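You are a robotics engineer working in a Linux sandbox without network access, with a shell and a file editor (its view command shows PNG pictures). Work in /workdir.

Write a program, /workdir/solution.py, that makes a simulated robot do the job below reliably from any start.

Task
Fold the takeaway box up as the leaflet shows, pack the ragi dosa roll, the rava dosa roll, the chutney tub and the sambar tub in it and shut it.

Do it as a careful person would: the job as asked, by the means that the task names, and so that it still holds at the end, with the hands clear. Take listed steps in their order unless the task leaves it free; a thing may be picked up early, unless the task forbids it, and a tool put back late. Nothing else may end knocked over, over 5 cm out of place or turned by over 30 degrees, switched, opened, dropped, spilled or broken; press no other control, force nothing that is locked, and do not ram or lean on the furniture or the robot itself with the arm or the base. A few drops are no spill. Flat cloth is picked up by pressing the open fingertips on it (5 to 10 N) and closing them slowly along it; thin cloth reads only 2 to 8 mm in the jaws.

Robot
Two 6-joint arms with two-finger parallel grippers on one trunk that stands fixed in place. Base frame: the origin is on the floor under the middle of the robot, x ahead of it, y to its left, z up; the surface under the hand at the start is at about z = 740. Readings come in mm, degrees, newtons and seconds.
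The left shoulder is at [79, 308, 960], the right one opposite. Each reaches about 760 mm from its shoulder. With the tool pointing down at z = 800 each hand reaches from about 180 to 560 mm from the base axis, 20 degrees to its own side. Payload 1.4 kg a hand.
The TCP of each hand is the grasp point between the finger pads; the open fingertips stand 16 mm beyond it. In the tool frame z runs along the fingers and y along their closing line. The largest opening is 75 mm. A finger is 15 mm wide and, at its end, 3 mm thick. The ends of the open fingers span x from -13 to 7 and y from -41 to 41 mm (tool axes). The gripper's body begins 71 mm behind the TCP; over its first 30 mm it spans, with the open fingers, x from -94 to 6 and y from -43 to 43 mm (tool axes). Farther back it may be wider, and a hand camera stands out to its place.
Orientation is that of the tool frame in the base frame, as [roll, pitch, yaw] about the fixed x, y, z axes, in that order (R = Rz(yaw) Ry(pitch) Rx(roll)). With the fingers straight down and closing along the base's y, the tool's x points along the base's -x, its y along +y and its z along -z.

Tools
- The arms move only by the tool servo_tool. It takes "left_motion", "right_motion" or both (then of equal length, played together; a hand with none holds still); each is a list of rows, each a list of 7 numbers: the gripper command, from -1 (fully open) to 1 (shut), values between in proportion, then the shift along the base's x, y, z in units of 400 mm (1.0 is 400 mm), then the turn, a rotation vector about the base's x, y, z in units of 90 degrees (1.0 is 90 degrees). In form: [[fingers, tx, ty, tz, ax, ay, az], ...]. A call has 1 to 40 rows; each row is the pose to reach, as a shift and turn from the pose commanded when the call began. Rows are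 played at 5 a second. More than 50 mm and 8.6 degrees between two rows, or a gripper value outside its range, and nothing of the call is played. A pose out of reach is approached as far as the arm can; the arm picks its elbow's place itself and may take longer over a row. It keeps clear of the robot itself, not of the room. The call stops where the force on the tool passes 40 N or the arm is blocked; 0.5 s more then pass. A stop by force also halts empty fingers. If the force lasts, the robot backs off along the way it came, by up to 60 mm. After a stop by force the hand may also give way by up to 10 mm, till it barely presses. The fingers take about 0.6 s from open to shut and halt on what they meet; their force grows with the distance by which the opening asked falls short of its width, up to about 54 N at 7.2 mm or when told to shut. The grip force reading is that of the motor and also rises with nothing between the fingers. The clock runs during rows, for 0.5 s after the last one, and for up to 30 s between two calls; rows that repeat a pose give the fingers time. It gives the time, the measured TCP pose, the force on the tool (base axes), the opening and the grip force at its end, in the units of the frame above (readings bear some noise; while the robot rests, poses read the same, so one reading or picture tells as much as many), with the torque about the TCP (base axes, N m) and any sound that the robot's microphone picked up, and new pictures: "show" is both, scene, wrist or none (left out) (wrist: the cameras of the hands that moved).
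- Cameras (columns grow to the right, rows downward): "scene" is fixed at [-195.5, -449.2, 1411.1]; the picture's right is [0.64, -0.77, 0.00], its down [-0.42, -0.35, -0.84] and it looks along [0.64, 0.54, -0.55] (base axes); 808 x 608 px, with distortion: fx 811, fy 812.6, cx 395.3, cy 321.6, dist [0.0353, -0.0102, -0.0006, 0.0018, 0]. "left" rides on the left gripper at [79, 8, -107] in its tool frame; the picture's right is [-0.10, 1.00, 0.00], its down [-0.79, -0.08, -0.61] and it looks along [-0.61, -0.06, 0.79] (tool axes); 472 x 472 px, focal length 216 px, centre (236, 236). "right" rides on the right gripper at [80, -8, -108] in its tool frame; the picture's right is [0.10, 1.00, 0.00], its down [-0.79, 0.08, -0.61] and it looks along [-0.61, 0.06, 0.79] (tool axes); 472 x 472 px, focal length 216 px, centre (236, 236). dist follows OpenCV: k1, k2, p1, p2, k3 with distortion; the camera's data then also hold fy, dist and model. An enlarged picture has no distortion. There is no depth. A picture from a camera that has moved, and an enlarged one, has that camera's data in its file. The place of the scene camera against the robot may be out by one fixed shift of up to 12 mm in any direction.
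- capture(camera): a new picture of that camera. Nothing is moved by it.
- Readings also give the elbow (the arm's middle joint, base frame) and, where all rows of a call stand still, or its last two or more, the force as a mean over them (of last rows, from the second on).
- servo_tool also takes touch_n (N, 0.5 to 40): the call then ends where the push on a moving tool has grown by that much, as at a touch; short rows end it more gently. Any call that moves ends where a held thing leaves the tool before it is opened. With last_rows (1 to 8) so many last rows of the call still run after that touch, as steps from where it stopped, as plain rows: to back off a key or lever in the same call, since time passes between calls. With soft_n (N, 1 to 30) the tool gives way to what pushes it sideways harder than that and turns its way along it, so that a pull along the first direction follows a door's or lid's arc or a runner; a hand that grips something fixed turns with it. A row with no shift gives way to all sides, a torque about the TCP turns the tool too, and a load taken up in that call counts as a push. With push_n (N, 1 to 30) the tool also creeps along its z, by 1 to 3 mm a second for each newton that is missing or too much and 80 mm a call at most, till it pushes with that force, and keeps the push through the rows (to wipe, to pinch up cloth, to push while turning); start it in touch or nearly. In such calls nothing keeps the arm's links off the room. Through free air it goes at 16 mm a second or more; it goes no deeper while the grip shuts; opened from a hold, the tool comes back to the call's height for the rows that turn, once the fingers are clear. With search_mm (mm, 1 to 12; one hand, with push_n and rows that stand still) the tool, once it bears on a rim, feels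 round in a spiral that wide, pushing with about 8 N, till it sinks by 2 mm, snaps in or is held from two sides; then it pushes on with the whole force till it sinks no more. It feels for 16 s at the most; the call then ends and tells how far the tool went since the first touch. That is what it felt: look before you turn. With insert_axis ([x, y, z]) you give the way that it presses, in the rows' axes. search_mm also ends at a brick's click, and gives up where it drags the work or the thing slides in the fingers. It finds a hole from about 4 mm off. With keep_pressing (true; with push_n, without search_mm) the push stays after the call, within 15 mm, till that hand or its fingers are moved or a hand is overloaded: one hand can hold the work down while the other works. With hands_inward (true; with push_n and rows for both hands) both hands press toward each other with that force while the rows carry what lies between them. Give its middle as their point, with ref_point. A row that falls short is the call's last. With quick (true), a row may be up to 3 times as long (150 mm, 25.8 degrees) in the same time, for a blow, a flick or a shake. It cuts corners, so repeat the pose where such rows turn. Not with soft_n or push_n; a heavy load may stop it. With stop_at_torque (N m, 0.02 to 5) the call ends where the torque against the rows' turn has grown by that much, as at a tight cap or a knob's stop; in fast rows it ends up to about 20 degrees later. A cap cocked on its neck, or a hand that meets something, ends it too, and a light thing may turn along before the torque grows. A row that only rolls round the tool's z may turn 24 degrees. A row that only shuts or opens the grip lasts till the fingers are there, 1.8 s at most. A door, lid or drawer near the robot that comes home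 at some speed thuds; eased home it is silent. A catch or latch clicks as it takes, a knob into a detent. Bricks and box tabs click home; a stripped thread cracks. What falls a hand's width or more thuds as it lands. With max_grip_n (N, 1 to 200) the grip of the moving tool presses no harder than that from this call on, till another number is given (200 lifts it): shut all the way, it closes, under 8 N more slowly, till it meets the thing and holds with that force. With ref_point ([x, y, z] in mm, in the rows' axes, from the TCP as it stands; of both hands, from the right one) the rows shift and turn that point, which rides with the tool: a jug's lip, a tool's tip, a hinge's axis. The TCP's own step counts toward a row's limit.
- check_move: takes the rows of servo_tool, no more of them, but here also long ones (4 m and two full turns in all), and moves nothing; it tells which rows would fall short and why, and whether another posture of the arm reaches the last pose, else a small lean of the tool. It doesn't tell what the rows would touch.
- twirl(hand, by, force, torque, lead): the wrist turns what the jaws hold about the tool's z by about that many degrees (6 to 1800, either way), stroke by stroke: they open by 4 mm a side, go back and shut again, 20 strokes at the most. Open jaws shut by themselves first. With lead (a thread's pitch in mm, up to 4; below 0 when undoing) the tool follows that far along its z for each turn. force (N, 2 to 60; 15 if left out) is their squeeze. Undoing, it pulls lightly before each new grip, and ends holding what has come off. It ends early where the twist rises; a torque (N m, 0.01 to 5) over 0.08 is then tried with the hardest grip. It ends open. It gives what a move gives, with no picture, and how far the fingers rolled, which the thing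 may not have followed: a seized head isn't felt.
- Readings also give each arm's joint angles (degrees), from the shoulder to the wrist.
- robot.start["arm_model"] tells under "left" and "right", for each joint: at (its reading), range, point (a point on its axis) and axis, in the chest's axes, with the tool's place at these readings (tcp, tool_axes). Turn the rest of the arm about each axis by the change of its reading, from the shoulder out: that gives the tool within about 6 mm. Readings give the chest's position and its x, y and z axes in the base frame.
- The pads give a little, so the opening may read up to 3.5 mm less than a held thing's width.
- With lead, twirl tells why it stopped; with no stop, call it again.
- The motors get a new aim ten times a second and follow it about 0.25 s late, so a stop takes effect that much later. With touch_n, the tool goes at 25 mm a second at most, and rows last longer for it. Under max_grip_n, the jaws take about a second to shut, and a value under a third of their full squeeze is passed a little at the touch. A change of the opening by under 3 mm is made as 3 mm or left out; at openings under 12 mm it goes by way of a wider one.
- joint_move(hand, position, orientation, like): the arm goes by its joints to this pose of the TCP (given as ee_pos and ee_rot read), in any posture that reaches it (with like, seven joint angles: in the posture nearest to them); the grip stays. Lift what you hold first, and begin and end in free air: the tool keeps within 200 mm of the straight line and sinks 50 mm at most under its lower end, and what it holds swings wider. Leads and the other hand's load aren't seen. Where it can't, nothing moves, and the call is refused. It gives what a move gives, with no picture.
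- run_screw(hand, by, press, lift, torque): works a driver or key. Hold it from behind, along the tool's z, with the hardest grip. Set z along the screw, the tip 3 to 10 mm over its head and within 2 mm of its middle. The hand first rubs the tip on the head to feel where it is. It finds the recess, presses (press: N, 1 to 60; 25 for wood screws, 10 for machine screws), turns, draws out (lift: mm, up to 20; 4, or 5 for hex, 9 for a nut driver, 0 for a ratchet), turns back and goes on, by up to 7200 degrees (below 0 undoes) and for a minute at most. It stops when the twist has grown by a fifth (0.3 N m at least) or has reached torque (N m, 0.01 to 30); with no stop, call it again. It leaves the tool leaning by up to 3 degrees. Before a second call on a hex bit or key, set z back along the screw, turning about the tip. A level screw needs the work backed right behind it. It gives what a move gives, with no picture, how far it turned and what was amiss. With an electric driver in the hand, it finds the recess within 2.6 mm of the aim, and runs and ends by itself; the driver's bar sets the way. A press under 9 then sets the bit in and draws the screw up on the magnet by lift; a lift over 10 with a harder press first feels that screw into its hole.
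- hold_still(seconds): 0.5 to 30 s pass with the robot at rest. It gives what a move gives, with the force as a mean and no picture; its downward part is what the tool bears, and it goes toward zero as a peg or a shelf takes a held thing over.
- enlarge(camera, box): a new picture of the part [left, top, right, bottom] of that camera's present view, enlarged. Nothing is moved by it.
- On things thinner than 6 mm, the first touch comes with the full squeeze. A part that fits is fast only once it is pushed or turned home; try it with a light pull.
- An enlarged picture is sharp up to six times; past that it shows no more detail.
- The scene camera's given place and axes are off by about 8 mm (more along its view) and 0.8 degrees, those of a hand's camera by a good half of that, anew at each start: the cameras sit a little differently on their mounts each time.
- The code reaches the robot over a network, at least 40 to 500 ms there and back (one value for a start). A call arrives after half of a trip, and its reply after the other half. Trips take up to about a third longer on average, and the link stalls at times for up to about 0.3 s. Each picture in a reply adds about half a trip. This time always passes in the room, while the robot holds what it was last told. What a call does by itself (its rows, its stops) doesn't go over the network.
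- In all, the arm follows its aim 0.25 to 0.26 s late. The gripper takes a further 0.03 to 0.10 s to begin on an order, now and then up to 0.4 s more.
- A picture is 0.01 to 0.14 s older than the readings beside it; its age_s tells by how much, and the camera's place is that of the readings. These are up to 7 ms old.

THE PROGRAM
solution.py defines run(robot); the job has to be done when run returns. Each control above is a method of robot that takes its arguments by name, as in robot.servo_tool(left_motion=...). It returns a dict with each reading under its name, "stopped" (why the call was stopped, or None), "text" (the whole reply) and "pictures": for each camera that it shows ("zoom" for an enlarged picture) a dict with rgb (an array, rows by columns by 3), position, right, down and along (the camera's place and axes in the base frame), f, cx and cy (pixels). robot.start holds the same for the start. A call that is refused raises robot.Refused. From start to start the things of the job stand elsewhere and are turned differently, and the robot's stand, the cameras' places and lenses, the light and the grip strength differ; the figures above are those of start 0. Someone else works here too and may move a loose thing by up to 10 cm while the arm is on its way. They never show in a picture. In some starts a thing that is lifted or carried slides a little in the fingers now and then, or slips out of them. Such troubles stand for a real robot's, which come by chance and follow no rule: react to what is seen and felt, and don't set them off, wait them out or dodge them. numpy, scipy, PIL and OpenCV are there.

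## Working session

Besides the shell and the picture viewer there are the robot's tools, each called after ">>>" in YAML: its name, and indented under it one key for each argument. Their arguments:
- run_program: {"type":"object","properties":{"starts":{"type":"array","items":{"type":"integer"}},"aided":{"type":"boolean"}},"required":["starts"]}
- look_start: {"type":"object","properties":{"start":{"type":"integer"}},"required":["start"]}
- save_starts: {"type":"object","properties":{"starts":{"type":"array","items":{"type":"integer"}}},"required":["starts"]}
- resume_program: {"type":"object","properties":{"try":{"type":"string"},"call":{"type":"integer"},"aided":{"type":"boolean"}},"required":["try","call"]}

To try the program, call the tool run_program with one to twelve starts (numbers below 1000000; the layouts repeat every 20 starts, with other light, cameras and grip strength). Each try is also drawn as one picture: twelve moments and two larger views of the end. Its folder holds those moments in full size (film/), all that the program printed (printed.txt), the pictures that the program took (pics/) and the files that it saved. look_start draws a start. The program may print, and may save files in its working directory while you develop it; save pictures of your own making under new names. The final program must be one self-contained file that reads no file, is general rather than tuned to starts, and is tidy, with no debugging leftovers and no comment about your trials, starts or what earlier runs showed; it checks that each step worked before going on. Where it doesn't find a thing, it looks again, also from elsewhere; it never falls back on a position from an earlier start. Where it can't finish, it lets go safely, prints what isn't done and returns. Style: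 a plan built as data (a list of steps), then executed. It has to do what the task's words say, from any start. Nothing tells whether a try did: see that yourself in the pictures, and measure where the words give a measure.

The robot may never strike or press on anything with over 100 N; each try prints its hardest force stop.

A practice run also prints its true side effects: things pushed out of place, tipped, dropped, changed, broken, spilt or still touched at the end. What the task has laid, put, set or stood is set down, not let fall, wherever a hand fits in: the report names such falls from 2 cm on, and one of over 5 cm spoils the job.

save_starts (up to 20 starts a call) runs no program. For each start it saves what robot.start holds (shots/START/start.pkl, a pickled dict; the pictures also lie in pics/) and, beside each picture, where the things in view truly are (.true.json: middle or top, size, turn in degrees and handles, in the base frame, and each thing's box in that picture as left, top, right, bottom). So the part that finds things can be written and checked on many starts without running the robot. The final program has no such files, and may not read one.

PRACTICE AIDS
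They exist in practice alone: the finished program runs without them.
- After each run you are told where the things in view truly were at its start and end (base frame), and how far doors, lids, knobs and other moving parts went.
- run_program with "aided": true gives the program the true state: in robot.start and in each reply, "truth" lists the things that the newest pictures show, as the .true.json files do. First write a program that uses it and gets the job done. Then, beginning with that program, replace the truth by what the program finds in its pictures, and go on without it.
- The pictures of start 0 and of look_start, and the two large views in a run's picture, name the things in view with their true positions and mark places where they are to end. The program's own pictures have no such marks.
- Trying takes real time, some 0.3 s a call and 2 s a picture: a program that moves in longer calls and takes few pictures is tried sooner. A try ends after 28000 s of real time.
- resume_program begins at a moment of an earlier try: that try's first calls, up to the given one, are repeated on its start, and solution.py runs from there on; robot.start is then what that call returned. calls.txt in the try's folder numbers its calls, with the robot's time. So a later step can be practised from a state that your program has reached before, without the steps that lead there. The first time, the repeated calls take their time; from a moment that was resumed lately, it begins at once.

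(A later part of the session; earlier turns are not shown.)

```bash
cd /workdir && cat s/e_cell.py
```

```text
# ------------------------------------------------------------ the workplace

GOOD = 14.0  # margin with which a planned move counts as safe
STAND = 165.0  # the robot's stand reaches out this far over the table
UNSEEN = 530.0  # the hands go no farther out before the table has been seen
SURE = 0.6  # how well a picture has to bear the box out


def fan(leans, azimuths=range(0, 360, 30), cameras=range(0, 360, 30)):
    """Tool axes that point down, or lean from that, in every direction."""
    ways = [(0, 0)] * (0 in leans) + [(lean, a) for lean in leans if lean for a in azimuths]
    lean, azimuth, camera = np.array([(*way, c) for way in ways for c in cameras], float).T
    return aim(mix(-UP, heading(azimuth), lean), heading(camera)), lean


class Cell:
    """The robot, and what it knows of the table before it."""

    def __init__(self, robot):
        self.robot, self.arms = robot, Arms(robot)
        self.box, self.level, self.table_edge = None, TABLE, 0.0
        self.things, self.packed = {}, {}  # those on the table, and the (u, v, turn) of those in the box
        self.fixtures = np.array(list(itertools.product([UNSEEN], range(-700, 701, 20), TABLE + np.arange(0, 360, 20))))
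        self.mirrored = False  # whether the blank lay with its front wall to the right
        self.cameras = {}  # each hand's tint and mount
        self.lost = None  # where a thing was last had, if it is neither on the table nor in the box now

    def contents(self, box=None):
        box = box or self.box
        return {name: Thing(name, *box.at(u, v)[:2], box.yaw + yaw, TABLE + CARD) for name, (u, v, yaw) in self.packed.items()}

    def clutter(self, *without):
        """Points on all that is neither the box nor in it."""
        return np.vstack([self.fixtures] + [thing.points for name, thing in self.things.items() if name not in without])

    def tree(self, box=None, without=()):
        box_points = [] if box is None else [box.points(without)]
        return cKDTree(np.vstack([self.clutter()] + box_points))

    def travel(self, hand, tip, R, width):
        self.arms.travel(hand, tip, R, width, self.tree(self.box), self.level)

    def park(self, *hands):
        for hand in hands or HANDS:
            if norm(self.arms.sent(hand)[0] - PARKED[hand][0]) > 5:
                self.travel(hand, *PARKED[hand], self.arms.jaws[hand])

    def vantage(self, hand, points, wanted, distances=(300, 360, 420), camera=180):
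        """Bring a hand's camera to where it sees these points along a wanted direction; False if it can't."""
        R = np.tile(fan((0, 10, 20, 30, 40, 50), range(0, 360, 20))[0], (len(distances), 1, 1))
        distance = np.repeat(distances, len(R) // len(distances))
        sight = mix(R[..., 2], -R[..., 0], 11)
        eyes = (points.min(axis=0) + points.max(axis=0)) / 2 - times(distance, sight)
        tips = eyes - R @ CAMERA
        balls, margin = body(hand, tips, R, OPEN)
        tree = cKDTree(np.vstack([self.tree(self.box).data, points]))
        room = np.minimum(arm_gap(balls, self.arms.balls(OTHER[hand])), clearance(balls, tree) - 15)
        margin = np.minimum(np.minimum(margin, room), tips[:, 2] - self.level - 60)
        x, y, z = np.moveaxis((points[::len(points) // 80 + 1] - eyes[:, None]) @ R, -1, 0)
        shown = ((x < 0.14 * z) & (x > -0.55 * z) & (np.abs(y) < 0.8 * z - 0.6 * x)).mean(axis=1)
        score = 80 * shown - 40 * norm(sight - wanted) + 4 * R[..., 0] @ heading(camera) - 0.08 * distance
        best = np.argmax(score + 10 * np.minimum(margin, 15))
        if margin[best] > 5:
            self.arms.travel(hand, tips[best], R[best], OPEN, tree, self.level)
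        return margin[best] > 5

    def picture(self, hand):
        picture = self.robot.capture(camera=hand)["pictures"][hand]
        return picture, hand, self.arms.joints(hand), self.arms.balls(OTHER[hand])

    def look(self, hand):
        return View(*self.picture(hand), *self.cameras[hand])

    def sweep(self, offset=0):
        """Pictures of the whole table."""
        pictures = []
        for hand, s in zip(HANDS, (1, -1)):
            self.park(OTHER[hand])
            for x, y in ((560, 430 + offset), (290, 430 + offset), (290, 110 + offset), (560, 110 + offset)):
                row = np.linspace([x, s * y - 300, TABLE], [x, s * y + 300, TABLE], 21)
                if self.vantage(hand, row, unit(row[10] - [230, s * (0.8 * y + 30), 1120]), (340 + 0.2 * x,)):
                    pictures.append(self.picture(hand))
        self.park()
        return pictures

    def explore(self, offset):
        """Find the blank, the things and the leaflet, and learn from the blank how cameras and joints are off."""
        self.box, pictures, views = None, self.sweep(offset), []
        for hand in HANDS:
            tint = tint_of([picture for picture, by, _, _ in pictures if by == hand])
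            own = [picture for picture in pictures if picture[1] == hand]
            mounts = np.array([View(*picture, tint, np.zeros(3)).mount_error() for picture in own])
            self.cameras[hand] = tint, np.ma.median(np.ma.masked_invalid(mounts), axis=0).filled(0)
            views += [View(*picture, *self.cameras[hand]) for picture in own]
        card = [(from_above(views, lambda view: view.card - 0.5, TABLE), stencil(420, blank_shape))]
        guess, found = match(card, range(0, 360, 5))[0], []
        for place in (guess, match(card, guess[2] + np.arange(150, 211, 5))[0]):
            box = calibrate(Box(*place, TABLE), views)
            found.append((likeness(box, views), box))
        self.box = calibrate(max(found, key=lambda pair: pair[0])[1], views)
        self.take_stock(views)
        for hand, s in zip(HANDS, (1, -1)):
            for azimuth, camera in ((-90, 90), (-20, 270)):
                if self.vantage(hand, self.box.points(), mix(-UP, heading(s * azimuth), 35), (280, 320), s * camera):
                    views.append(self.look(hand))
            self.park(hand)
        self.box = calibrate(self.box, views)
        if min(fits(self.box, view) for view in views) < SURE:
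            raise Trouble("the pictures do not agree on where the blank lies")
        self.take_stock(views)

    def take_stock(self, views):
        missing = [name for name in LOOKS if not self.spot(name, views)]
        known = np.vstack([self.box.points()] + [thing.points for thing in self.things.values()])
        self.table_edge, self.fixtures = read_table(views, known)
        if missing:
            raise Trouble(f"the {missing[0]} is not to be seen")

    def spot(self, name, views, least=0.35):
        """Note where the pictures show a thing, on the table or in the box; False if they don't."""
        place, score = spot(name, views)
        note("spot", name[:4], place, round(float(score), 2), quiet=True)
        others = [thing for other, thing in {**self.things, **self.contents()}.items() if other not in (name, "platter")]
        if score < least or name != "platter" and any(norm(place[:2] - thing.foot[:2]) < 27 for thing in others):
            return False
        box, platter = self.box, self.things.get("platter")
        u, v, _ = (np.r_[place[:2], TABLE] - box.origin) @ np.column_stack([box.U, box.V, UP])
        self.things.pop(name, None), self.packed.pop(name, None)
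        if abs(u) < SIDE_U and abs(v) < END_V and box.angles["inner wall"] > 60:
            self.packed[name] = u, v, place[2] - box.yaw
        else:
            on_platter = name != "platter" and platter and norm(place[:2] - platter.foot[:2]) < 70
            self.things[name] = Thing(name, *place, TABLE + (4 if on_platter else 0))
        return True

    def seek(self, name, near):
        """Look for a thing from above: near these points first, then all over the table."""
        for point in near:
            points = point + 110 * heading(np.arange(0, 360, 30))
            for hand in sorted(HANDS, key=lambda hand: norm(point - SHOULDER[hand])):
                found = self.vantage(hand, points, -UP, (290, 340)) and self.spot(name, [self.look(hand)])
                self.park(hand)
                if found:
                    return
        if not self.spot(name, [View(*picture, *self.cameras[picture[1]]) for picture in self.sweep()]):
            raise Trouble(f"the {name} is not to be seen")

    def survey(self, loose=(), former=None):
        """Look the box over from both sides, and from farther off if it is not as expected.

        former: the box before the last piece of work, which may have come to nothing.
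        """
        guesses, views = [self.box] + ([former.moved(*self.box.place)] if former else []), []
        for distances, lean in (((300, 360, 420), 30), ((440,), 12), ((400,), 45)):
            for hand in HANDS:
                toward = unit((self.box.origin - SHOULDER[hand]) * [0.4, 1, 0])
                if self.vantage(hand, np.vstack([box.points() for box in guesses]), mix(-UP, toward, lean), distances):
                    views.append(self.look(hand))
                self.park(hand)
            self.box = find_again(guesses, views, loose)
            note_box("survey", self, views)
            support = [fits(self.box, view) for view in views] or [0]
            if min(support) > 0.75:
                break
            locked = min(guesses[0].angles[name] for name in FRONT_CREASES) > 75
            guesses, loose = guesses + [self.box], [*loose, *(LID_CREASES if locked else ALL_CREASES)]
        if np.mean(support) < SURE + 0.05:
            self.box = guesses[0]
            raise Trouble("the box cannot be made out")
        for name in PLACES:
            if self.box.angles["back wall"] > 25 and self.box.angles["lid"] < 50:
                self.spot(name, views, 0.52)

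    def confirm(self, hand, *loose, held=None, sure=SURE):
        """See from where a hand stands now just how the box lies to it."""
        view = self.look(hand)
        others = [thing.points for thing in self.contents().values() if self.box.angles["lid"] < 50]
        view.hide(np.vstack(others + [view.eye if held is None else held]), 10)
        box = refine(self.box, [view], (12, 9, 7, 5, 4, 3), dict.fromkeys(loose, 4.0), drift=10)
        note_box("confirm", self, [view], box)
        if fits(box, view) < sure or norm(box.origin - self.box.origin) > 30:
            raise Trouble("the box is not where it was")
        self.box, self.arms.bias[hand] = box, view.error[3:]

    def retreat(self):
        """Let go, take both hands away from whatever they are at, and park them."""
        arms, tree = self.arms, self.tree(self.box)
        for hand in sorted(HANDS, key=lambda hand: -arms.pose(hand)[0][2]):
            tip, R = arms.pose(hand)
            width = min(arms.width(hand) + 26 * (arms.width(hand) > arms.jaws[hand] + 0.8), OPEN)
            ways = unit([-R[:, 2], UP - R[:, 2], UP, *(UP + heading(a) for a in range(0, 360, 45))])
            balls, margin = body(hand, tip + times([[25], [50], [75]], ways), R * np.ones((3, len(ways), 1, 1)), width)
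            room = np.minimum(clearance(balls, tree), arm_gap(balls, arms.balls(OTHER[hand]))).clip(max=25).mean(axis=0)
            if clearance(body(hand, tip, R, width)[0], tree) > 40 and tip[2] > self.level + 60:
                continue
            for way in ways[np.argsort(-room - 3 * np.minimum(margin.min(axis=0), 0) + np.arange(len(ways)).clip(max=3) * 2)][:4]:
                with contextlib.suppress(Trouble):
                    arms.go(hand, (arms.pose(hand)[0], R, width), step=15, rest=3, max_grip_n=200)
                    arms.go(hand, (tip + 75 * way,), step=15)
                    break
        for hand in HANDS * 2:
            with contextlib.suppress(Trouble):
                self.park(hand)

    def free(self, box, poses):
        """Room round the box at each of these (x, y, yaw), and whether the table bears it there."""
        local = (box.points()[::5] - box.origin) @ np.column_stack([box.U, box.V, UP])
        x, y, yaw = np.asarray(poses, float).T
        tree, room = self.tree(), np.full(len(x), 30.0)
        for u, v, z in local:
            points = np.c_[x + u * cos(yaw) - v * sin(yaw), y + u * sin(yaw) + v * cos(yaw), np.full(len(x), self.level + z)]
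            room = np.minimum.reduce([room, tree.query(points, distance_upper_bound=30)[0], points[:, 0] - STAND + 60 * (z < 15)])
        borne = x - SIDE_U * np.abs(cos(yaw)) - END_V * np.abs(sin(yaw)) - self.table_edge + 30
        return np.minimum(room, borne)


def judge(hand, tips, R, widths, forces, tree):
    """Balls that a hand sweeps in a piece of work, as it is and as it is commanded, and its least margin."""
    balls, margin = body(hand, tips, R, widths)
    aimed, aimed_margin = body(hand, *pushing(hand, tips, R, forces), widths)
    least = min(margin.min(), aimed_margin.min() + 8, clearance(balls, tree).min() * 2)
    return np.concatenate([balls, aimed]), least


class Hold:
    """One hand's shut fingers pressing the box to the table, or standing as a stop for it, while the other works."""
    AXES, LEANS = fan((0, 15, 28, 40))

    def __init__(self, cell, box, hand, spots, work, weight, later=(), push=0 * UP, facing=0 * UP):
        """facing: for a stop, the way from it to the box."""
        self.cell, self.hand, self.weight, self.box, self.aside = cell, hand, weight, box, -16 * facing
        tips = np.repeat(box.at(*np.transpose(spots), CARD * (1 - norm(facing))), len(self.AXES), axis=0)
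        R = np.tile(self.AXES, (len(spots), 1, 1))
        tips += times(overhang(R), UP) - times(overhang(R, facing), facing)
        cost = np.tile(self.LEANS, len(spots)) * 0.3 + np.repeat(np.arange(len(spots)), len(self.AXES))
        balls, margin = body(hand, tips, R, 0)
        self.margin = -100.0
        keep = margin > 0
        if not keep.any():
            return
        tips, R, cost, balls, margin = tips[keep], R[keep], cost[keep], balls[keep], margin[keep]
        aimed_tips, aimed_R = pushing(hand, tips, R, -weight * UP - push)
        aimed, aimed_margin = body(hand, aimed_tips, aimed_R, 0)
        tree = cKDTree(np.vstack([cell.clutter()] + [state.points(without=("base",)) for state in (box, *later)]))
        for lift in (45, 90):
            margin = np.minimum(margin, body(hand, tips + self.aside + UP * lift, R, 0)[1] + 10)
        margin = np.minimum(margin + 10, aimed_margin + 15)
        for sweep in (balls, aimed):
            margin[margin > 0] = np.minimum(margin[margin > 0], arm_gap(sweep[margin > 0], work) + 10)
        for lift in (0, 30, 60, 90):
            margin[margin > 0] = np.minimum(margin[margin > 0], 2 * clearance(balls[margin > 0] + self.aside + UP * lift, tree, True))
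        best = np.argmax(np.minimum(margin, 26) - cost - 0.12 * norm(aimed_tips - tips) - 100 * (margin <= 0))
        self.margin, self.tip, self.R = margin[best], tips[best], R[best]

    def against(self, push):
        """The row that holds the box against the other hand's push."""
        return pushing(self.hand, self.tip, self.R, -self.weight * UP - 0.6 * push * [1, 1, 0])

    def down(self, sure=SURE):
        cell, hand = self.cell, self.hand
        cell.travel(hand, self.tip + self.aside + UP * 90, self.R, 0)
        cell.confirm(hand, sure=sure)
        shift, spin = self.box.change_to(cell.box)
        tip = spin @ self.tip + shift
        cell.arms.go(hand, (tip + self.aside + UP * 40,), (tip + self.aside + UP * 8,), (tip + UP * 8,), step=16)
        cell.arms.go(hand, pushing(hand, tip - UP * 2, self.R, -7 * UP), step=5, rest=1)
        self.tip = cell.arms.pose(hand)[0]
        cell.arms.go(hand, self.against(0 * UP), step=8)

    def off(self):
        self.cell.park(OTHER[self.hand])
        tip = self.cell.arms.pose(self.hand)[0]
        self.cell.arms.go(self.hand, (tip, self.R), (tip + UP * 8,), (tip + self.aside + UP * 10,), (tip + self.aside + UP * 90,), step=16)


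class Lane:
    """The upright plane across a crease, in which a hand pushes a panel over: x runs inward, z up."""

    def __init__(self, cell, hand, crease, inward, camera):
        self.cell, self.hand, self.crease, self.inward = cell, hand, crease, inward
        self.camera, self.hold = camera, None

    def point(self, x, z):
        return self.crease + times(x, self.inward) + times(z, UP)

    def pose(self, x, z, lean, width, finger=-1):
        """The hand's pose with its outer (-1) or inner (1) finger at a point."""
        R = aim(mix(-UP, self.inward, lean), self.camera * np.cross(self.inward, UP))
        return self.point(x, z) - times(finger * width / 2, mix(self.inward, UP, lean)), R

    def judge(self, rows, tree):
        """Rate rows of (x, z, lean, opening, push inward, push up)."""
        x, z, lean, width, push, lift = np.array(rows, float).T
        return judge(self.hand, *self.pose(x, z, lean, width), width, times(push, self.inward) + times(lift, UP), tree)

    def finger(self, finger=-1):
        tip, R = self.cell.arms.pose(self.hand)
        return tip + finger * R[:, 1] * np.sign(R[:, 1] @ self.inward) * self.cell.arms.width(self.hand) / 2

    def where(self, finger=-1):
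        offset = self.finger(finger) - self.crease
        return np.array([offset @ self.inward, offset[2]])

    def felt(self, finger=-1):
        force = self.cell.arms.force(self.hand, self.finger(finger))
        return np.array([force @ self.inward, force[2]])

    def stroke(self, rows, finger=-1, step=9, rest=0, **options):
        """Go through rows of (x, z, lean, opening, push inward, push up) in one go."""
        forces = [self.inward * row[4] + UP * row[5] for row in rows]
        paths = {self.hand: [(*pushing(self.hand, *self.pose(*row[:4], finger), force, self.point(*row[:2])), row[3])
                             for row, force in zip(rows, forces)]}
        if self.hold:
            paths[self.hold.hand] = [self.hold.against(force) for force in forces]
        self.cell.arms.move(paths, step, rest, **options)
        trace(self, finger)

    def put(self, x, z, lean, width, force=(0, 0), **options):
        self.stroke([(x, z, lean, width, *force)], **options)

    def track(self, x, z, lean, width, least, most, finger=-1, rest=0):
        """Go to a point, making up for the force met so far, within bounds."""
        self.put(x, z, lean, width, np.clip(self.felt(finger), least, most), finger=finger, rest=rest)

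    def feel_table(self, x, lean, width):
        """Lower the outer finger to the table, and count heights from there."""
        below = overhang(self.pose(x, 0, lean, width)[1]) * (width == 0)
        self.put(x, below + 18, lean, width, step=20)
        for z in below + np.array([4, 0, -4, -8, -12]):
            self.put(x, z, lean, width, rest=1)
            if self.where()[1] > z + 2.5:
                break
        self.crease = self.crease + UP * (self.where()[1] - below)


class WallGrip:
    """A hand gripping a standing wall, to shift or tilt the box by it."""

    def __init__(self, cell, box, hands, walls, motion, work=None):
        """motion: the turns and shifts, as (R, t), that the box is to go through."""
        self.cell, self.margin, best = cell, -100.0, -1e9
        turns, shifts = map(np.array, zip(*motion))
        for wall, along in walls:
            _, crease, away, _ = PANELS[wall]
            flat = np.add(crease, np.multiply(away, 28)) + along * np.abs(away[::-1])
            tip = box.on(wall, flat) if wall != "front wall" else box.at(along, -EAR_V, 27)
            line = box.U * away[1] - box.V * away[0]
            tree = cell.tree(box, without=(wall, "wall top", "inner wall") if wall == "front wall" else (wall,))
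            for hand, camera, lean in itertools.product(hands, (1, -1), (0, 15, -15, 30, -30)):
                R = aim(mix(-UP, line, lean), camera * line)
                before, margin = body(hand, tip - np.outer((0, 30, 65), R[:, 2]), R * np.ones((3, 1, 1)), 44)
                balls, on_way = body(hand, turns @ tip + shifts, turns @ R, 10)
                after = body(hand, turns[-1] @ (tip - 60 * R[:, 2]) + shifts[-1], turns[-1] @ R, 30)[1]
                margin = min(margin.min(), on_way.min(), after)
                if margin < 0:
                    continue
                others = body(OTHER[hand], *PARKED[OTHER[hand]], OPEN)[0] if work is None else work
                margin = min(margin + 5, arm_gap(balls, others).min() + 10, 2 * clearance(before, tree).min() + 10)
                score = min(margin, 30) - 0.25 * abs(lean) - 0.02 * abs(along)
                if score > best:
                    best, self.margin, self.hand, self.tip, self.R, self.box = score, margin, hand, tip, R, box
                    self.thickness = 9 if wall == "front wall" else CARD

    def take(self):
        cell, hand = self.cell, self.hand
        cell.travel(hand, self.tip - 65 * self.R[:, 2], self.R, 44)
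        cell.confirm(hand)
        shift, spin = self.box.change_to(cell.box)
        self.tip, self.R = spin @ self.tip + shift, spin @ self.R
        cell.arms.go(hand, (self.tip - 50 * self.R[:, 2], self.R), (self.tip,), step=25)
        cell.arms.go(hand, (None, None, 0), rest=3)
        if not 0.8 < cell.arms.width(hand) < self.thickness + 4:
            raise Trouble("the wall is not in the jaws")

    def let_go(self):
        tip, R = self.cell.arms.sent(self.hand)
        self.cell.arms.go(self.hand, (tip, R, 32), rest=2)
        self.cell.arms.go(self.hand, (tip - 65 * R[:, 2],), step=25)
```

```bash
cd /workdir && grep -v "spot\|lane" runs/073*/detail.txt | cut -c1-260; cat s/c_arms.py
```

```text
[0 t=1307] arrange lid [360.   16.8 258. ] 17 None
[0 t=1307] lower 13 ('right', 52, 0, [[-0.46, 0.83, 0.31], [-0.7, -0.12, -0.7], [-0.54, -0.54, 0.64]]) ('left', 63, 0.35, [[0.49, 0.66, 0.57], [-0.76, -0.0, 0.65], [0.43, -0.75, 0.5]])
[2 t=1311] confirm [360.  22. 258.] [1.6 0.9 0.3] [0.88] [ 0.3  0.   0.1  0.  -0.5  0.7] fw=88 wt=88 iw=68 bw=41 l=31 lf=70(67) rs=91 rlw=71 rfe=91 rbe=90 ls=90 llw=81 lfe=92 lbe=87
[5 t=1316] confirm [360.  17. 258.] [ 1.9 -4.4 -0.3] [0.82] [ 0.5 -0.  -0.  -0.   0.5  1.1] fw=88 wt=88 iw=68 bw=68(64) l=40(45) lf=70(67) rs=91 rlw=71 rfe=91 rbe=90 ls=90 llw=81 lfe=92 lbe=87
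[8 t=1321] down bw=66 lbe=88 llw=117 ls=90 l=42 lf=67 rbe=89 rlw=105 rs=89 wt=85 [358.0, 21.0, 741.0] [359.9  16.6 257.7] [-6.1  1. ] [-9.9 -0.6]
[9 t=1323] down bw=74 lbe=88 llw=118 ls=90 l=45 lf=67 rbe=89 rlw=107 rs=89 wt=85 [358.0, 22.0, 741.0] [359.9  16.6 257.7] [-7.9  0.7] [-10.2  -0.5]
[10 t=1324] down bw=82 lbe=89 llw=117 ls=90 l=47 lf=67 rbe=89 rlw=106 rs=89 wt=85 [357.0, 24.0, 741.0] [356.5  17.4 257.7] [-9.   0.8] [-10.2  -0.7]
[11 t=1326] down lfe=90 llw=118 ls=90 l=49 lf=67 rbe=90 rfe=90 rlw=106 rs=89 wt=85 [357.0, 24.0, 741.0] [353.1  18.1 257.7] [-8.8  1.1] [-11.7   0.6]
[12 t=1327] down iw=94 lfe=90 llw=119 ls=90 l=55 lf=67 rfe=90 rlw=104 rs=89 wt=85 [356.0, 24.0, 741.0] [349.7  18.9 257.7] [-7.2  3.3] [-13.    0.9]
[13 t=1329] down iw=94 lfe=90 llw=120 ls=90 l=62 lf=67 rfe=90 rlw=104 rs=89 wt=85 [356.0, 24.0, 741.0] [346.2  19.6 257.7] [-7.6  3.8] [-13.3   2.2]
[22 t=1350] survey [356.  21. 257.] [ 1.4 -5.6 -0.8] [0.85, 0.91] fw=88 wt=88 iw=68(94) bw=92 l=65 lf=65 rs=91 rlw=88 rfe=91 rbe=89 ls=91 llw=103(88) lfe=92 lbe=87
[22 t=1350] 1350s l 88 (66)
[22 t=1350] arrange lid [356.4  21.4 257.2] 25 None
[22 t=1350] shut 21 left [  0.  332.8   0. ] 52 [[-0.92, -0.29, 0.26], [0.16, -0.89, -0.43], [0.35, -0.35, 0.87]] [0.0, 0.26, -0.97]
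[24 t=1355] confirm [358.  25. 258.] [ 3.1 -1.9 -0.5] [0.89] [-0.3 -0.3  0.  -0.1 -0.3 -3.2] fw=88 wt=88 iw=68 bw=92 l=64 lf=65 rs=92 rlw=88 rfe=91 rbe=89 ls=91 llw=103(88) lfe=92 lbe=87(90)
[29 t=1365] confirm [358.  21. 258.] [ 2.7 -6.5 -0.3] [0.92] [ 0.1  0.1  0.   0.   0.4 -0.7] fw=88 wt=88 iw=68(94) bw=93 l=63 lf=66 rs=92 rlw=88 rfe=91 rbe=89 ls=91 llw=103 lfe=92 lbe=87(90)
[31 t=1370] in bw=89 fw=90 iw=94 lbe=90 l=72 lf=110 rbe=90 rfe=90 rlw=88 wt=85 [359.0, 26.0, 741.0] [-0.2  7.9]
[32 t=1372] in bw=89 fw=90 iw=94 lbe=90 l=76 lf=110 rbe=90 rfe=90 rlw=88 wt=85 [359.0, 26.0, 741.0] [-0.5  8.3]
[33 t=1373] in bw=89 fw=90 iw=94 lbe=90 lfe=90 l=79 lf=110 rbe=90 rfe=90 wt=85 [359.0, 26.0, 741.0] [-0.7  4.7]
[34 t=1374] in bw=89 fw=90 iw=94 lbe=90 lfe=90 l=81 lf=110 rbe=90 rfe=90 wt=85 [359.0, 26.0, 741.0] [-0.8  3.4]
[35 t=1375] in bw=89 fw=90 iw=94 lbe=90 lfe=90 l=83 lf=110 rbe=90 rfe=90 wt=85 [359.0, 26.0, 741.0] [-1.1 -1.2]
[37 t=1379] off bw=89 fw=90 iw=94 lbe=90 lfe=90 l=83 lf=94 rbe=90 rfe=90 wt=85 [359.0, 26.0, 741.0]
[38 t=1382] home bw=90 fw=90 iw=94 lbe=90 lfe=90 l=91 lf=89 rbe=90 rfe=90 wt=85 [359.0, 26.0, 741.0] [-1.1  0.8 -2.7]
[41 t=1391] free bw=90 lbe=90 llw=88 ls=89 l=91 lf=89 rbe=90 rlw=88 rs=89 wt=85 [359.0, 26.0, 741.0]
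[48 t=1406] survey [362.  22. 257.] [ 3.3 -3.8 -0.7] [0.91, 0.94] fw=87 wt=88 iw=67(94) bw=93 l=86 lf=90 rs=94(89) rlw=83(88) rfe=91 rbe=89 ls=93(89) llw=98(88) lfe=92 lbe=87
[48 t=1406] 1406s l 86 (91)
[48 t=1406] arrange lid [362.3  22.2 257.3] 17 None
[48 t=1406] shut 13 left [  0.  332.8   0. ] 63 [[0.93, 0.36, -0.06], [-0.32, 0.88, 0.34], [0.17, -0.3, 0.94]] [0.0, 0.47, -0.88]
[50 t=1411] confirm [364.  25. 257.] [ 5.4 -0.5 -0.5] [0.87] [-0.3 -0.3  0.  -0.2 -0.3 -3. ] fw=87 wt=88 iw=67 bw=93(90) l=86(91) lf=90 rs=94(89) rlw=83(88) rfe=91 rbe=89 ls=93(89) llw=98(88) lfe=92 lbe=87(90)
[55 t=1419] confirm [361.  18. 258.] [ 2.1 -7.5 -0.2] [0.71] [-0.2  0.1  0.   0.3  0.6 -2.9] fw=87 wt=88 iw=67(94) bw=94(90) l=85(91) lf=90 rs=94 rlw=83 rfe=91 rbe=89 ls=93 llw=98 lfe=92 lbe=87(90)
[56 t=1421] off bw=90 fw=90 iw=94 lbe=90 lfe=90 l=91 lf=89 rbe=90 rfe=90 wt=85 [359.0, 26.0, 741.0]
[57 t=1424] home bw=90 fw=90 iw=94 lbe=90 lfe=90 l=91 lf=89 rbe=90 rfe=90 wt=85 [359.0, 26.0, 741.0] [-2.6  7.3 -3.9]
[60 t=1432] free bw=90 lbe=90 llw=88 ls=89 l=91 lf=89 rbe=90 rlw=88 rs=89 wt=85 [359.0, 26.0, 741.0]
[67 t=1447] survey [360.  22. 257.] [ 1.1 -3.7 -0.6] [0.9, 0.94] fw=89 wt=88 iw=67(94) bw=91 l=88 lf=79(89) rs=94(89) rlw=83(88) rfe=91 rbe=88 ls=93(89) llw=85(88) lfe=92 lbe=86
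[67 t=1447] 1447s l 88 (91)

# ------------------------------------------------------------------ motion

ROW_MM, ROW_DEGREES, ROWS_A_CALL = 44.0, 7.5, 22
PARKED = {hand: (np.array([290.0, 400 * s, 900]), aim(-UP, heading(180))) for hand, s in zip(HANDS, (1, -1))}


class Trouble(Exception):
    """A step did not go as planned."""


def angle_between(R0, R1):
    return np.degrees(np.arccos(np.clip((np.sum(R0 * R1, axis=(-1, -2)) - 1) / 2, -1, 1)))


class Arms:
    """Moves the hands and tells where they are and what they feel."""

    def __init__(self, robot):
        self.robot, self.reading = robot, robot.start
        self.command = {hand: self.joints(hand) for hand in HANDS}
        self.bias = {hand: np.zeros(3) for hand in HANDS}  # what a hand's camera last saw of its place's error
        self.jaws = {hand: self.width(hand) for hand in HANDS}
        self.clicks = 0

    def joints(self, hand):
        R = Rotation.from_euler("xyz", self.reading[hand + "_ee_rot"], degrees=True).as_matrix()
        return inverse(hand, self.reading[hand + "_ee_pos"] + R @ TIP, R, true=False)[0]

    def sent(self, hand):
        tip, R = forward(hand, self.command[hand])[:2]
        return tip + self.bias[hand], R

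    def width(self, hand):
        return float(np.clip(self.reading[hand + "_width"], 0, OPEN))

    def pose(self, hand):
        q = self.joints(hand)
        tip, R = forward(hand, q - FLEX * (self.command[hand] - q))[:2]
        return tip + self.bias[hand], R

    def force(self, hand, at):
        """The force with which a hand pushes at a point, from how far its joints lag."""
        q, weight = self.joints(hand), np.array([1, 1, 1, 5, 5, 5])
        torque = (self.command[hand] - q) * STIFFNESS
        return np.linalg.lstsq(levers(hand, q, at) * weight[:, None], torque * weight, rcond=None)[0]

    def balls(self, hand):
        return body(hand, *self.sent(hand), self.jaws[hand])[0]

    def move(self, paths, step=ROW_MM, rest=0, carrying=False, **options):
        """Play each hand's list of (tip, axes, opening) together; what is left out stays as it is."""
        rows = {hand: [] for hand in paths}
        last = {hand: (*self.sent(hand), self.jaws[hand]) for hand in paths}
        for i in range(max(map(len, paths.values()))):
            goals = {hand: tuple(old if new is None else new for old, new in
                                 itertools.zip_longest(last[hand], path[min(i, len(path) - 1)]))
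                     for hand, path in paths.items()}
            count = int(max(max(norm(goals[hand][0] - last[hand][0]) / step,
                                angle_between(goals[hand][1], last[hand][1]) / ROW_DEGREES) for hand in paths)) + 1
            for hand, (tip, R, width) in goals.items():
                tip0, R0, _ = last[hand]
                swing = Rotation.from_matrix(R @ R0.T).as_rotvec()
                rows[hand] += [(tip0 + (tip - tip0) * k, Rotation.from_rotvec(swing * k).as_matrix() @ R0, width)
                               for k in np.arange(1, count + 1) / count]
            last = goals
        rows = {hand: way + way[-1:] * rest for hand, way in rows.items()}
        for first in range(0, len(next(iter(rows.values()))), ROWS_A_CALL):
            self.play({hand: way[first:first + ROWS_A_CALL] for hand, way in rows.items()}, step, carrying, options)

    def play(self, rows, step, carrying, options):
        motions, ends = {}, {}
        for hand, way in rows.items():
            tips, R, widths = map(np.array, zip(*way))
            q = np.vstack([self.command[hand], inverse(hand, tips - self.bias[hand], R)[0]])
            tips, R = forward(hand, q, true=False)[:2]
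            shifts, turns = tips - tips[0] - (R - R[0]) @ TIP, Rotation.from_matrix(R @ R[0].T).as_rotvec()
            motions[hand + "_motion"] = np.c_[1 - 2 * widths / OPEN, shifts[1:] / 400, turns[1:] / (np.pi / 2)].tolist()
            ends[hand] = q[-1]
        try:
            self.reading = self.robot.servo_tool(**motions, **options)
        except self.robot.Refused as refusal:
            raise Trouble(f"a move was refused: {refusal}")
        self.clicks += str(self.reading.get("heard")).count("click")
        stopped = self.reading["stopped"]
        short = [hand for hand in rows if hand + " hand out of reach" in self.reading["text"]]
        for hand, way in rows.items():
            self.command[hand] = self.joints(hand) if stopped or hand in short else ends[hand]
            self.jaws[hand] = way[-1][2]
        if stopped and "left the tool" in stopped and not carrying:
            row = int(re.search(r"row (\d+)", stopped).group(1))
            self.move({hand: way[min(row, len(way)) - 1:] for hand, way in rows.items()}, step, 0, carrying, **options)
        elif stopped or short:
            raise Trouble(stopped or f"the {short[0]} hand fell short")

    def go(self, hand, *path, **options):
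        self.move({hand: path}, **options)

    def travel(self, hand, tip, R, width, tree, level, load=None):
        """Go through free air, round whatever is in the way; load: points on a held thing, in the tool's axes."""
        carrying = load is not None
        if not carrying:
            self.command[hand] = self.joints(hand)
        self.bias[hand] = np.zeros(3)
        wide = max(width, self.width(hand))
        other = self.balls(OTHER[hand])

        def room(q):
            tips, axes = forward(hand, q)[:2]
            balls, margin = body(hand, tips, axes, wide)
            free = np.minimum(clearance(balls, tree), (balls[..., 2] - RADII).min(axis=-1) - level)
            if carrying:
                held = tips[:, None] + load @ np.swapaxes(axes, 1, 2)
                free = np.minimum(free, np.minimum(tree.query(held)[0] - 4, held[..., 2] - level).min(axis=-1))
            return np.stack([margin * 4, arm_gap(balls, other) * 2, free], axis=-1)

        def line(stops, count):
            return np.concatenate([np.linspace(a, b, count) for a, b in zip(stops, stops[1:])])

        start, goal = self.command[hand], inverse(hand, tip, R)[0]
        needed = np.minimum(room(np.array([start, goal])).min(axis=0) - 2, 15)
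        random = np.random.default_rng(0)
        routes = [[start, goal]]
        for spread_ in (0.1, 0.2, 0.35, 0.6):
            for shares in [(0.5,), (0.25,), (0.75,), (0.2, 0.8)] * 15:
                detour = random.normal(0, spread_, 6) + spread_ * np.array([0, -0.7, -0.4, 0, 0, 0])
                routes.append([start, *(start + (goal - start) * k + detour for k in shares), goal])
        route = next((r for r in routes if (room(line(r, 25)) >= needed).all()), None)
        if route is None:
            raise Trouble(f"the {hand} hand has no free way")
        tips, axes = forward(hand, line(route, 150))[:2]
        rows = np.cumsum(np.maximum(norm(np.diff(tips, axis=0)) / ROW_MM,
                                    angle_between(axes[1:], axes[:-1]) / ROW_DEGREES)) * 1.15
        picks = np.searchsorted(rows, np.arange(1, rows[-1]))
        self.go(hand, *((tips[i], axes[i], width) for i in picks), (tip, R, width), carrying=carrying)
```

```bash
cd /workdir && cat s/b_box.py
```

```text
# ----------------------------------------------------------------- the box

# In the box's frame u runs across and v toward the lid, from the middle of the base.
CARD = 3.0
SIDE_U, END_V, EAR_V, WALL = 91.6, 96.5, 93.2, 53.1
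LID_V, FLAP_V, WING_U = 149.6, 332.8, 87.0


def panel_table():
    """name: (parent, point on the crease, direction away from the crease, outline), all as it lies flat."""
    def strip(u0, v0, u1, v1):
        return [(-u0, v0), (u0, v0), (u1, v1), (-u1, v1)]

    table = {
        "base": (None, (0, 0), (0, 1), strip(SIDE_U, -END_V, SIDE_U, END_V)),
        "front wall": ("base", (0, -END_V), (0, -1), strip(93.5, -END_V, 93.5, -149.7)),
        "wall top": ("front wall", (0, -149.7), (0, -1), strip(89.5, -149.7, 89.5, -156.3)),
        "inner wall": ("wall top", (0, -156.3), (0, -1), strip(89.5, -156.3, 86.5, -207.5)),
        "back wall": ("base", (0, END_V), (0, 1), strip(92, END_V, 92, LID_V)),
        "lid": ("back wall", (0, LID_V), (0, 1), strip(WING_U, LID_V, WING_U, FLAP_V)),
        "lid flap": ("lid", (0, FLAP_V), (0, 1), strip(82, FLAP_V, 70, 377)),
    }
    for s, side in SIDES.items():
        table[f"{side} side"] = ("base", (s * SIDE_U, 0), (s, 0),
                                 [(s * SIDE_U, -94), (s * 144.8, -94), (s * 144.8, 94), (s * SIDE_U, 94)])
        wing = [(WING_U, 155), (110, 167), (125, 184), (133, 204), (133, 307), (WING_U, 325)]
        table[f"{side} lid wing"] = ("lid", (s * WING_U, 0), (s, 0), [(s * u, v) for u, v in wing])
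        for t, end in ENDS.items():
            ear = [(95, EAR_V), (143, EAR_V), (143, 133), (133, 153), (95, 153)]
            table[f"{side} {end} ear"] = (f"{side} side", (0, t * EAR_V), (0, t), [(s * u, t * v) for u, v in ear])
    return table


SIDES, ENDS = {1: "right", -1: "left"}, {-1: "front", 1: "back"}
PANELS = panel_table()
NAMES = list(PANELS)
PARENTS = [NAMES.index(parent or "base") for parent, _, _, _ in PANELS.values()]
CREASES = np.array([(*crease, 0.0) for _, crease, _, _ in PANELS.values()])
CREASE_LINES = np.array([(away[1], -away[0], 0.0) for _, _, away, _ in PANELS.values()])


def signs(name):
    """On which side of the base a panel hangs, along u and along v."""
    return np.sign(np.mean(PANELS[name][3], axis=0)).astype(int).tolist()


def spread(outline, step=10):
    """Points all over a convex outline."""
    outline = np.array(outline, np.float32)
    rim = [np.linspace(a, b, int(norm(b - a) / step) + 1, endpoint=False)
           for a, b in zip(outline, np.roll(outline, -1, axis=0))]
    grid = itertools.product(*(np.arange(lo + step, hi, step) for lo, hi in zip(outline.min(0), outline.max(0))))
    inside = [p for p in grid if cv2.pointPolygonTest(outline, (float(p[0]), float(p[1])), False) > 0]
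    return np.vstack(rim + [np.reshape(inside, (-1, 2))])


PANEL_POINTS = {name: spread(panel[3]) for name, panel in PANELS.items()}


class Box:
    """Where the box stands and how far each panel is folded."""

    def __init__(self, x, y, yaw, level, angles=None):
        self.origin, self.yaw, self.place = np.array([x, y, level], float), yaw, np.array([x, y, yaw], float)
        self.U, self.V = heading(yaw), heading(yaw + 90)
        self.angles, self.cache = {**dict.fromkeys(PANELS, 0.0), **(angles or {})}, None

    def moved(self, x, y, yaw):
        return Box(x, y, yaw, self.origin[2], self.angles)

    def folded(self, angles):
        return Box(*self.origin[:2], self.yaw, self.origin[2], {**self.angles, **angles})

    def at(self, u, v, z=0.0):
        return self.origin + times(u, self.U) + times(v, self.V) + times(z, UP)

    def frames(self):
        """For each panel, the shift and axes that take its flat (u, v, 0) into the room."""
        if self.cache is None:
            bends = turn(CREASE_LINES, [self.angles[name] for name in NAMES])
            shifts, axes = [self.origin + UP * CARD / 2], [np.column_stack([self.U, self.V, UP])]
            for parent, crease, bend in zip(PARENTS[1:], CREASES[1:], bends[1:]):
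                axes.append(axes[parent] @ bend)
                shifts.append(shifts[parent] + (axes[parent] - axes[-1]) @ crease)
            self.cache = np.array(shifts), np.array(axes)
        return self.cache

    def frame(self, name):
        return [part[NAMES.index(name)] for part in self.frames()]

    def on(self, name, flat):
        shift, axes = self.frame(name)
        return shift + np.asarray(flat, float) @ axes[:, :2].T

    def points(self, without=()):
        return np.vstack([self.on(name, PANEL_POINTS[name]) for name in PANELS if name not in without])

    def change_to(self, other):
        """Shift and turn that take points on this box to the same points on the other."""
        spin = turn(UP, other.yaw - self.yaw)
        return other.origin - spin @ self.origin, spin
```

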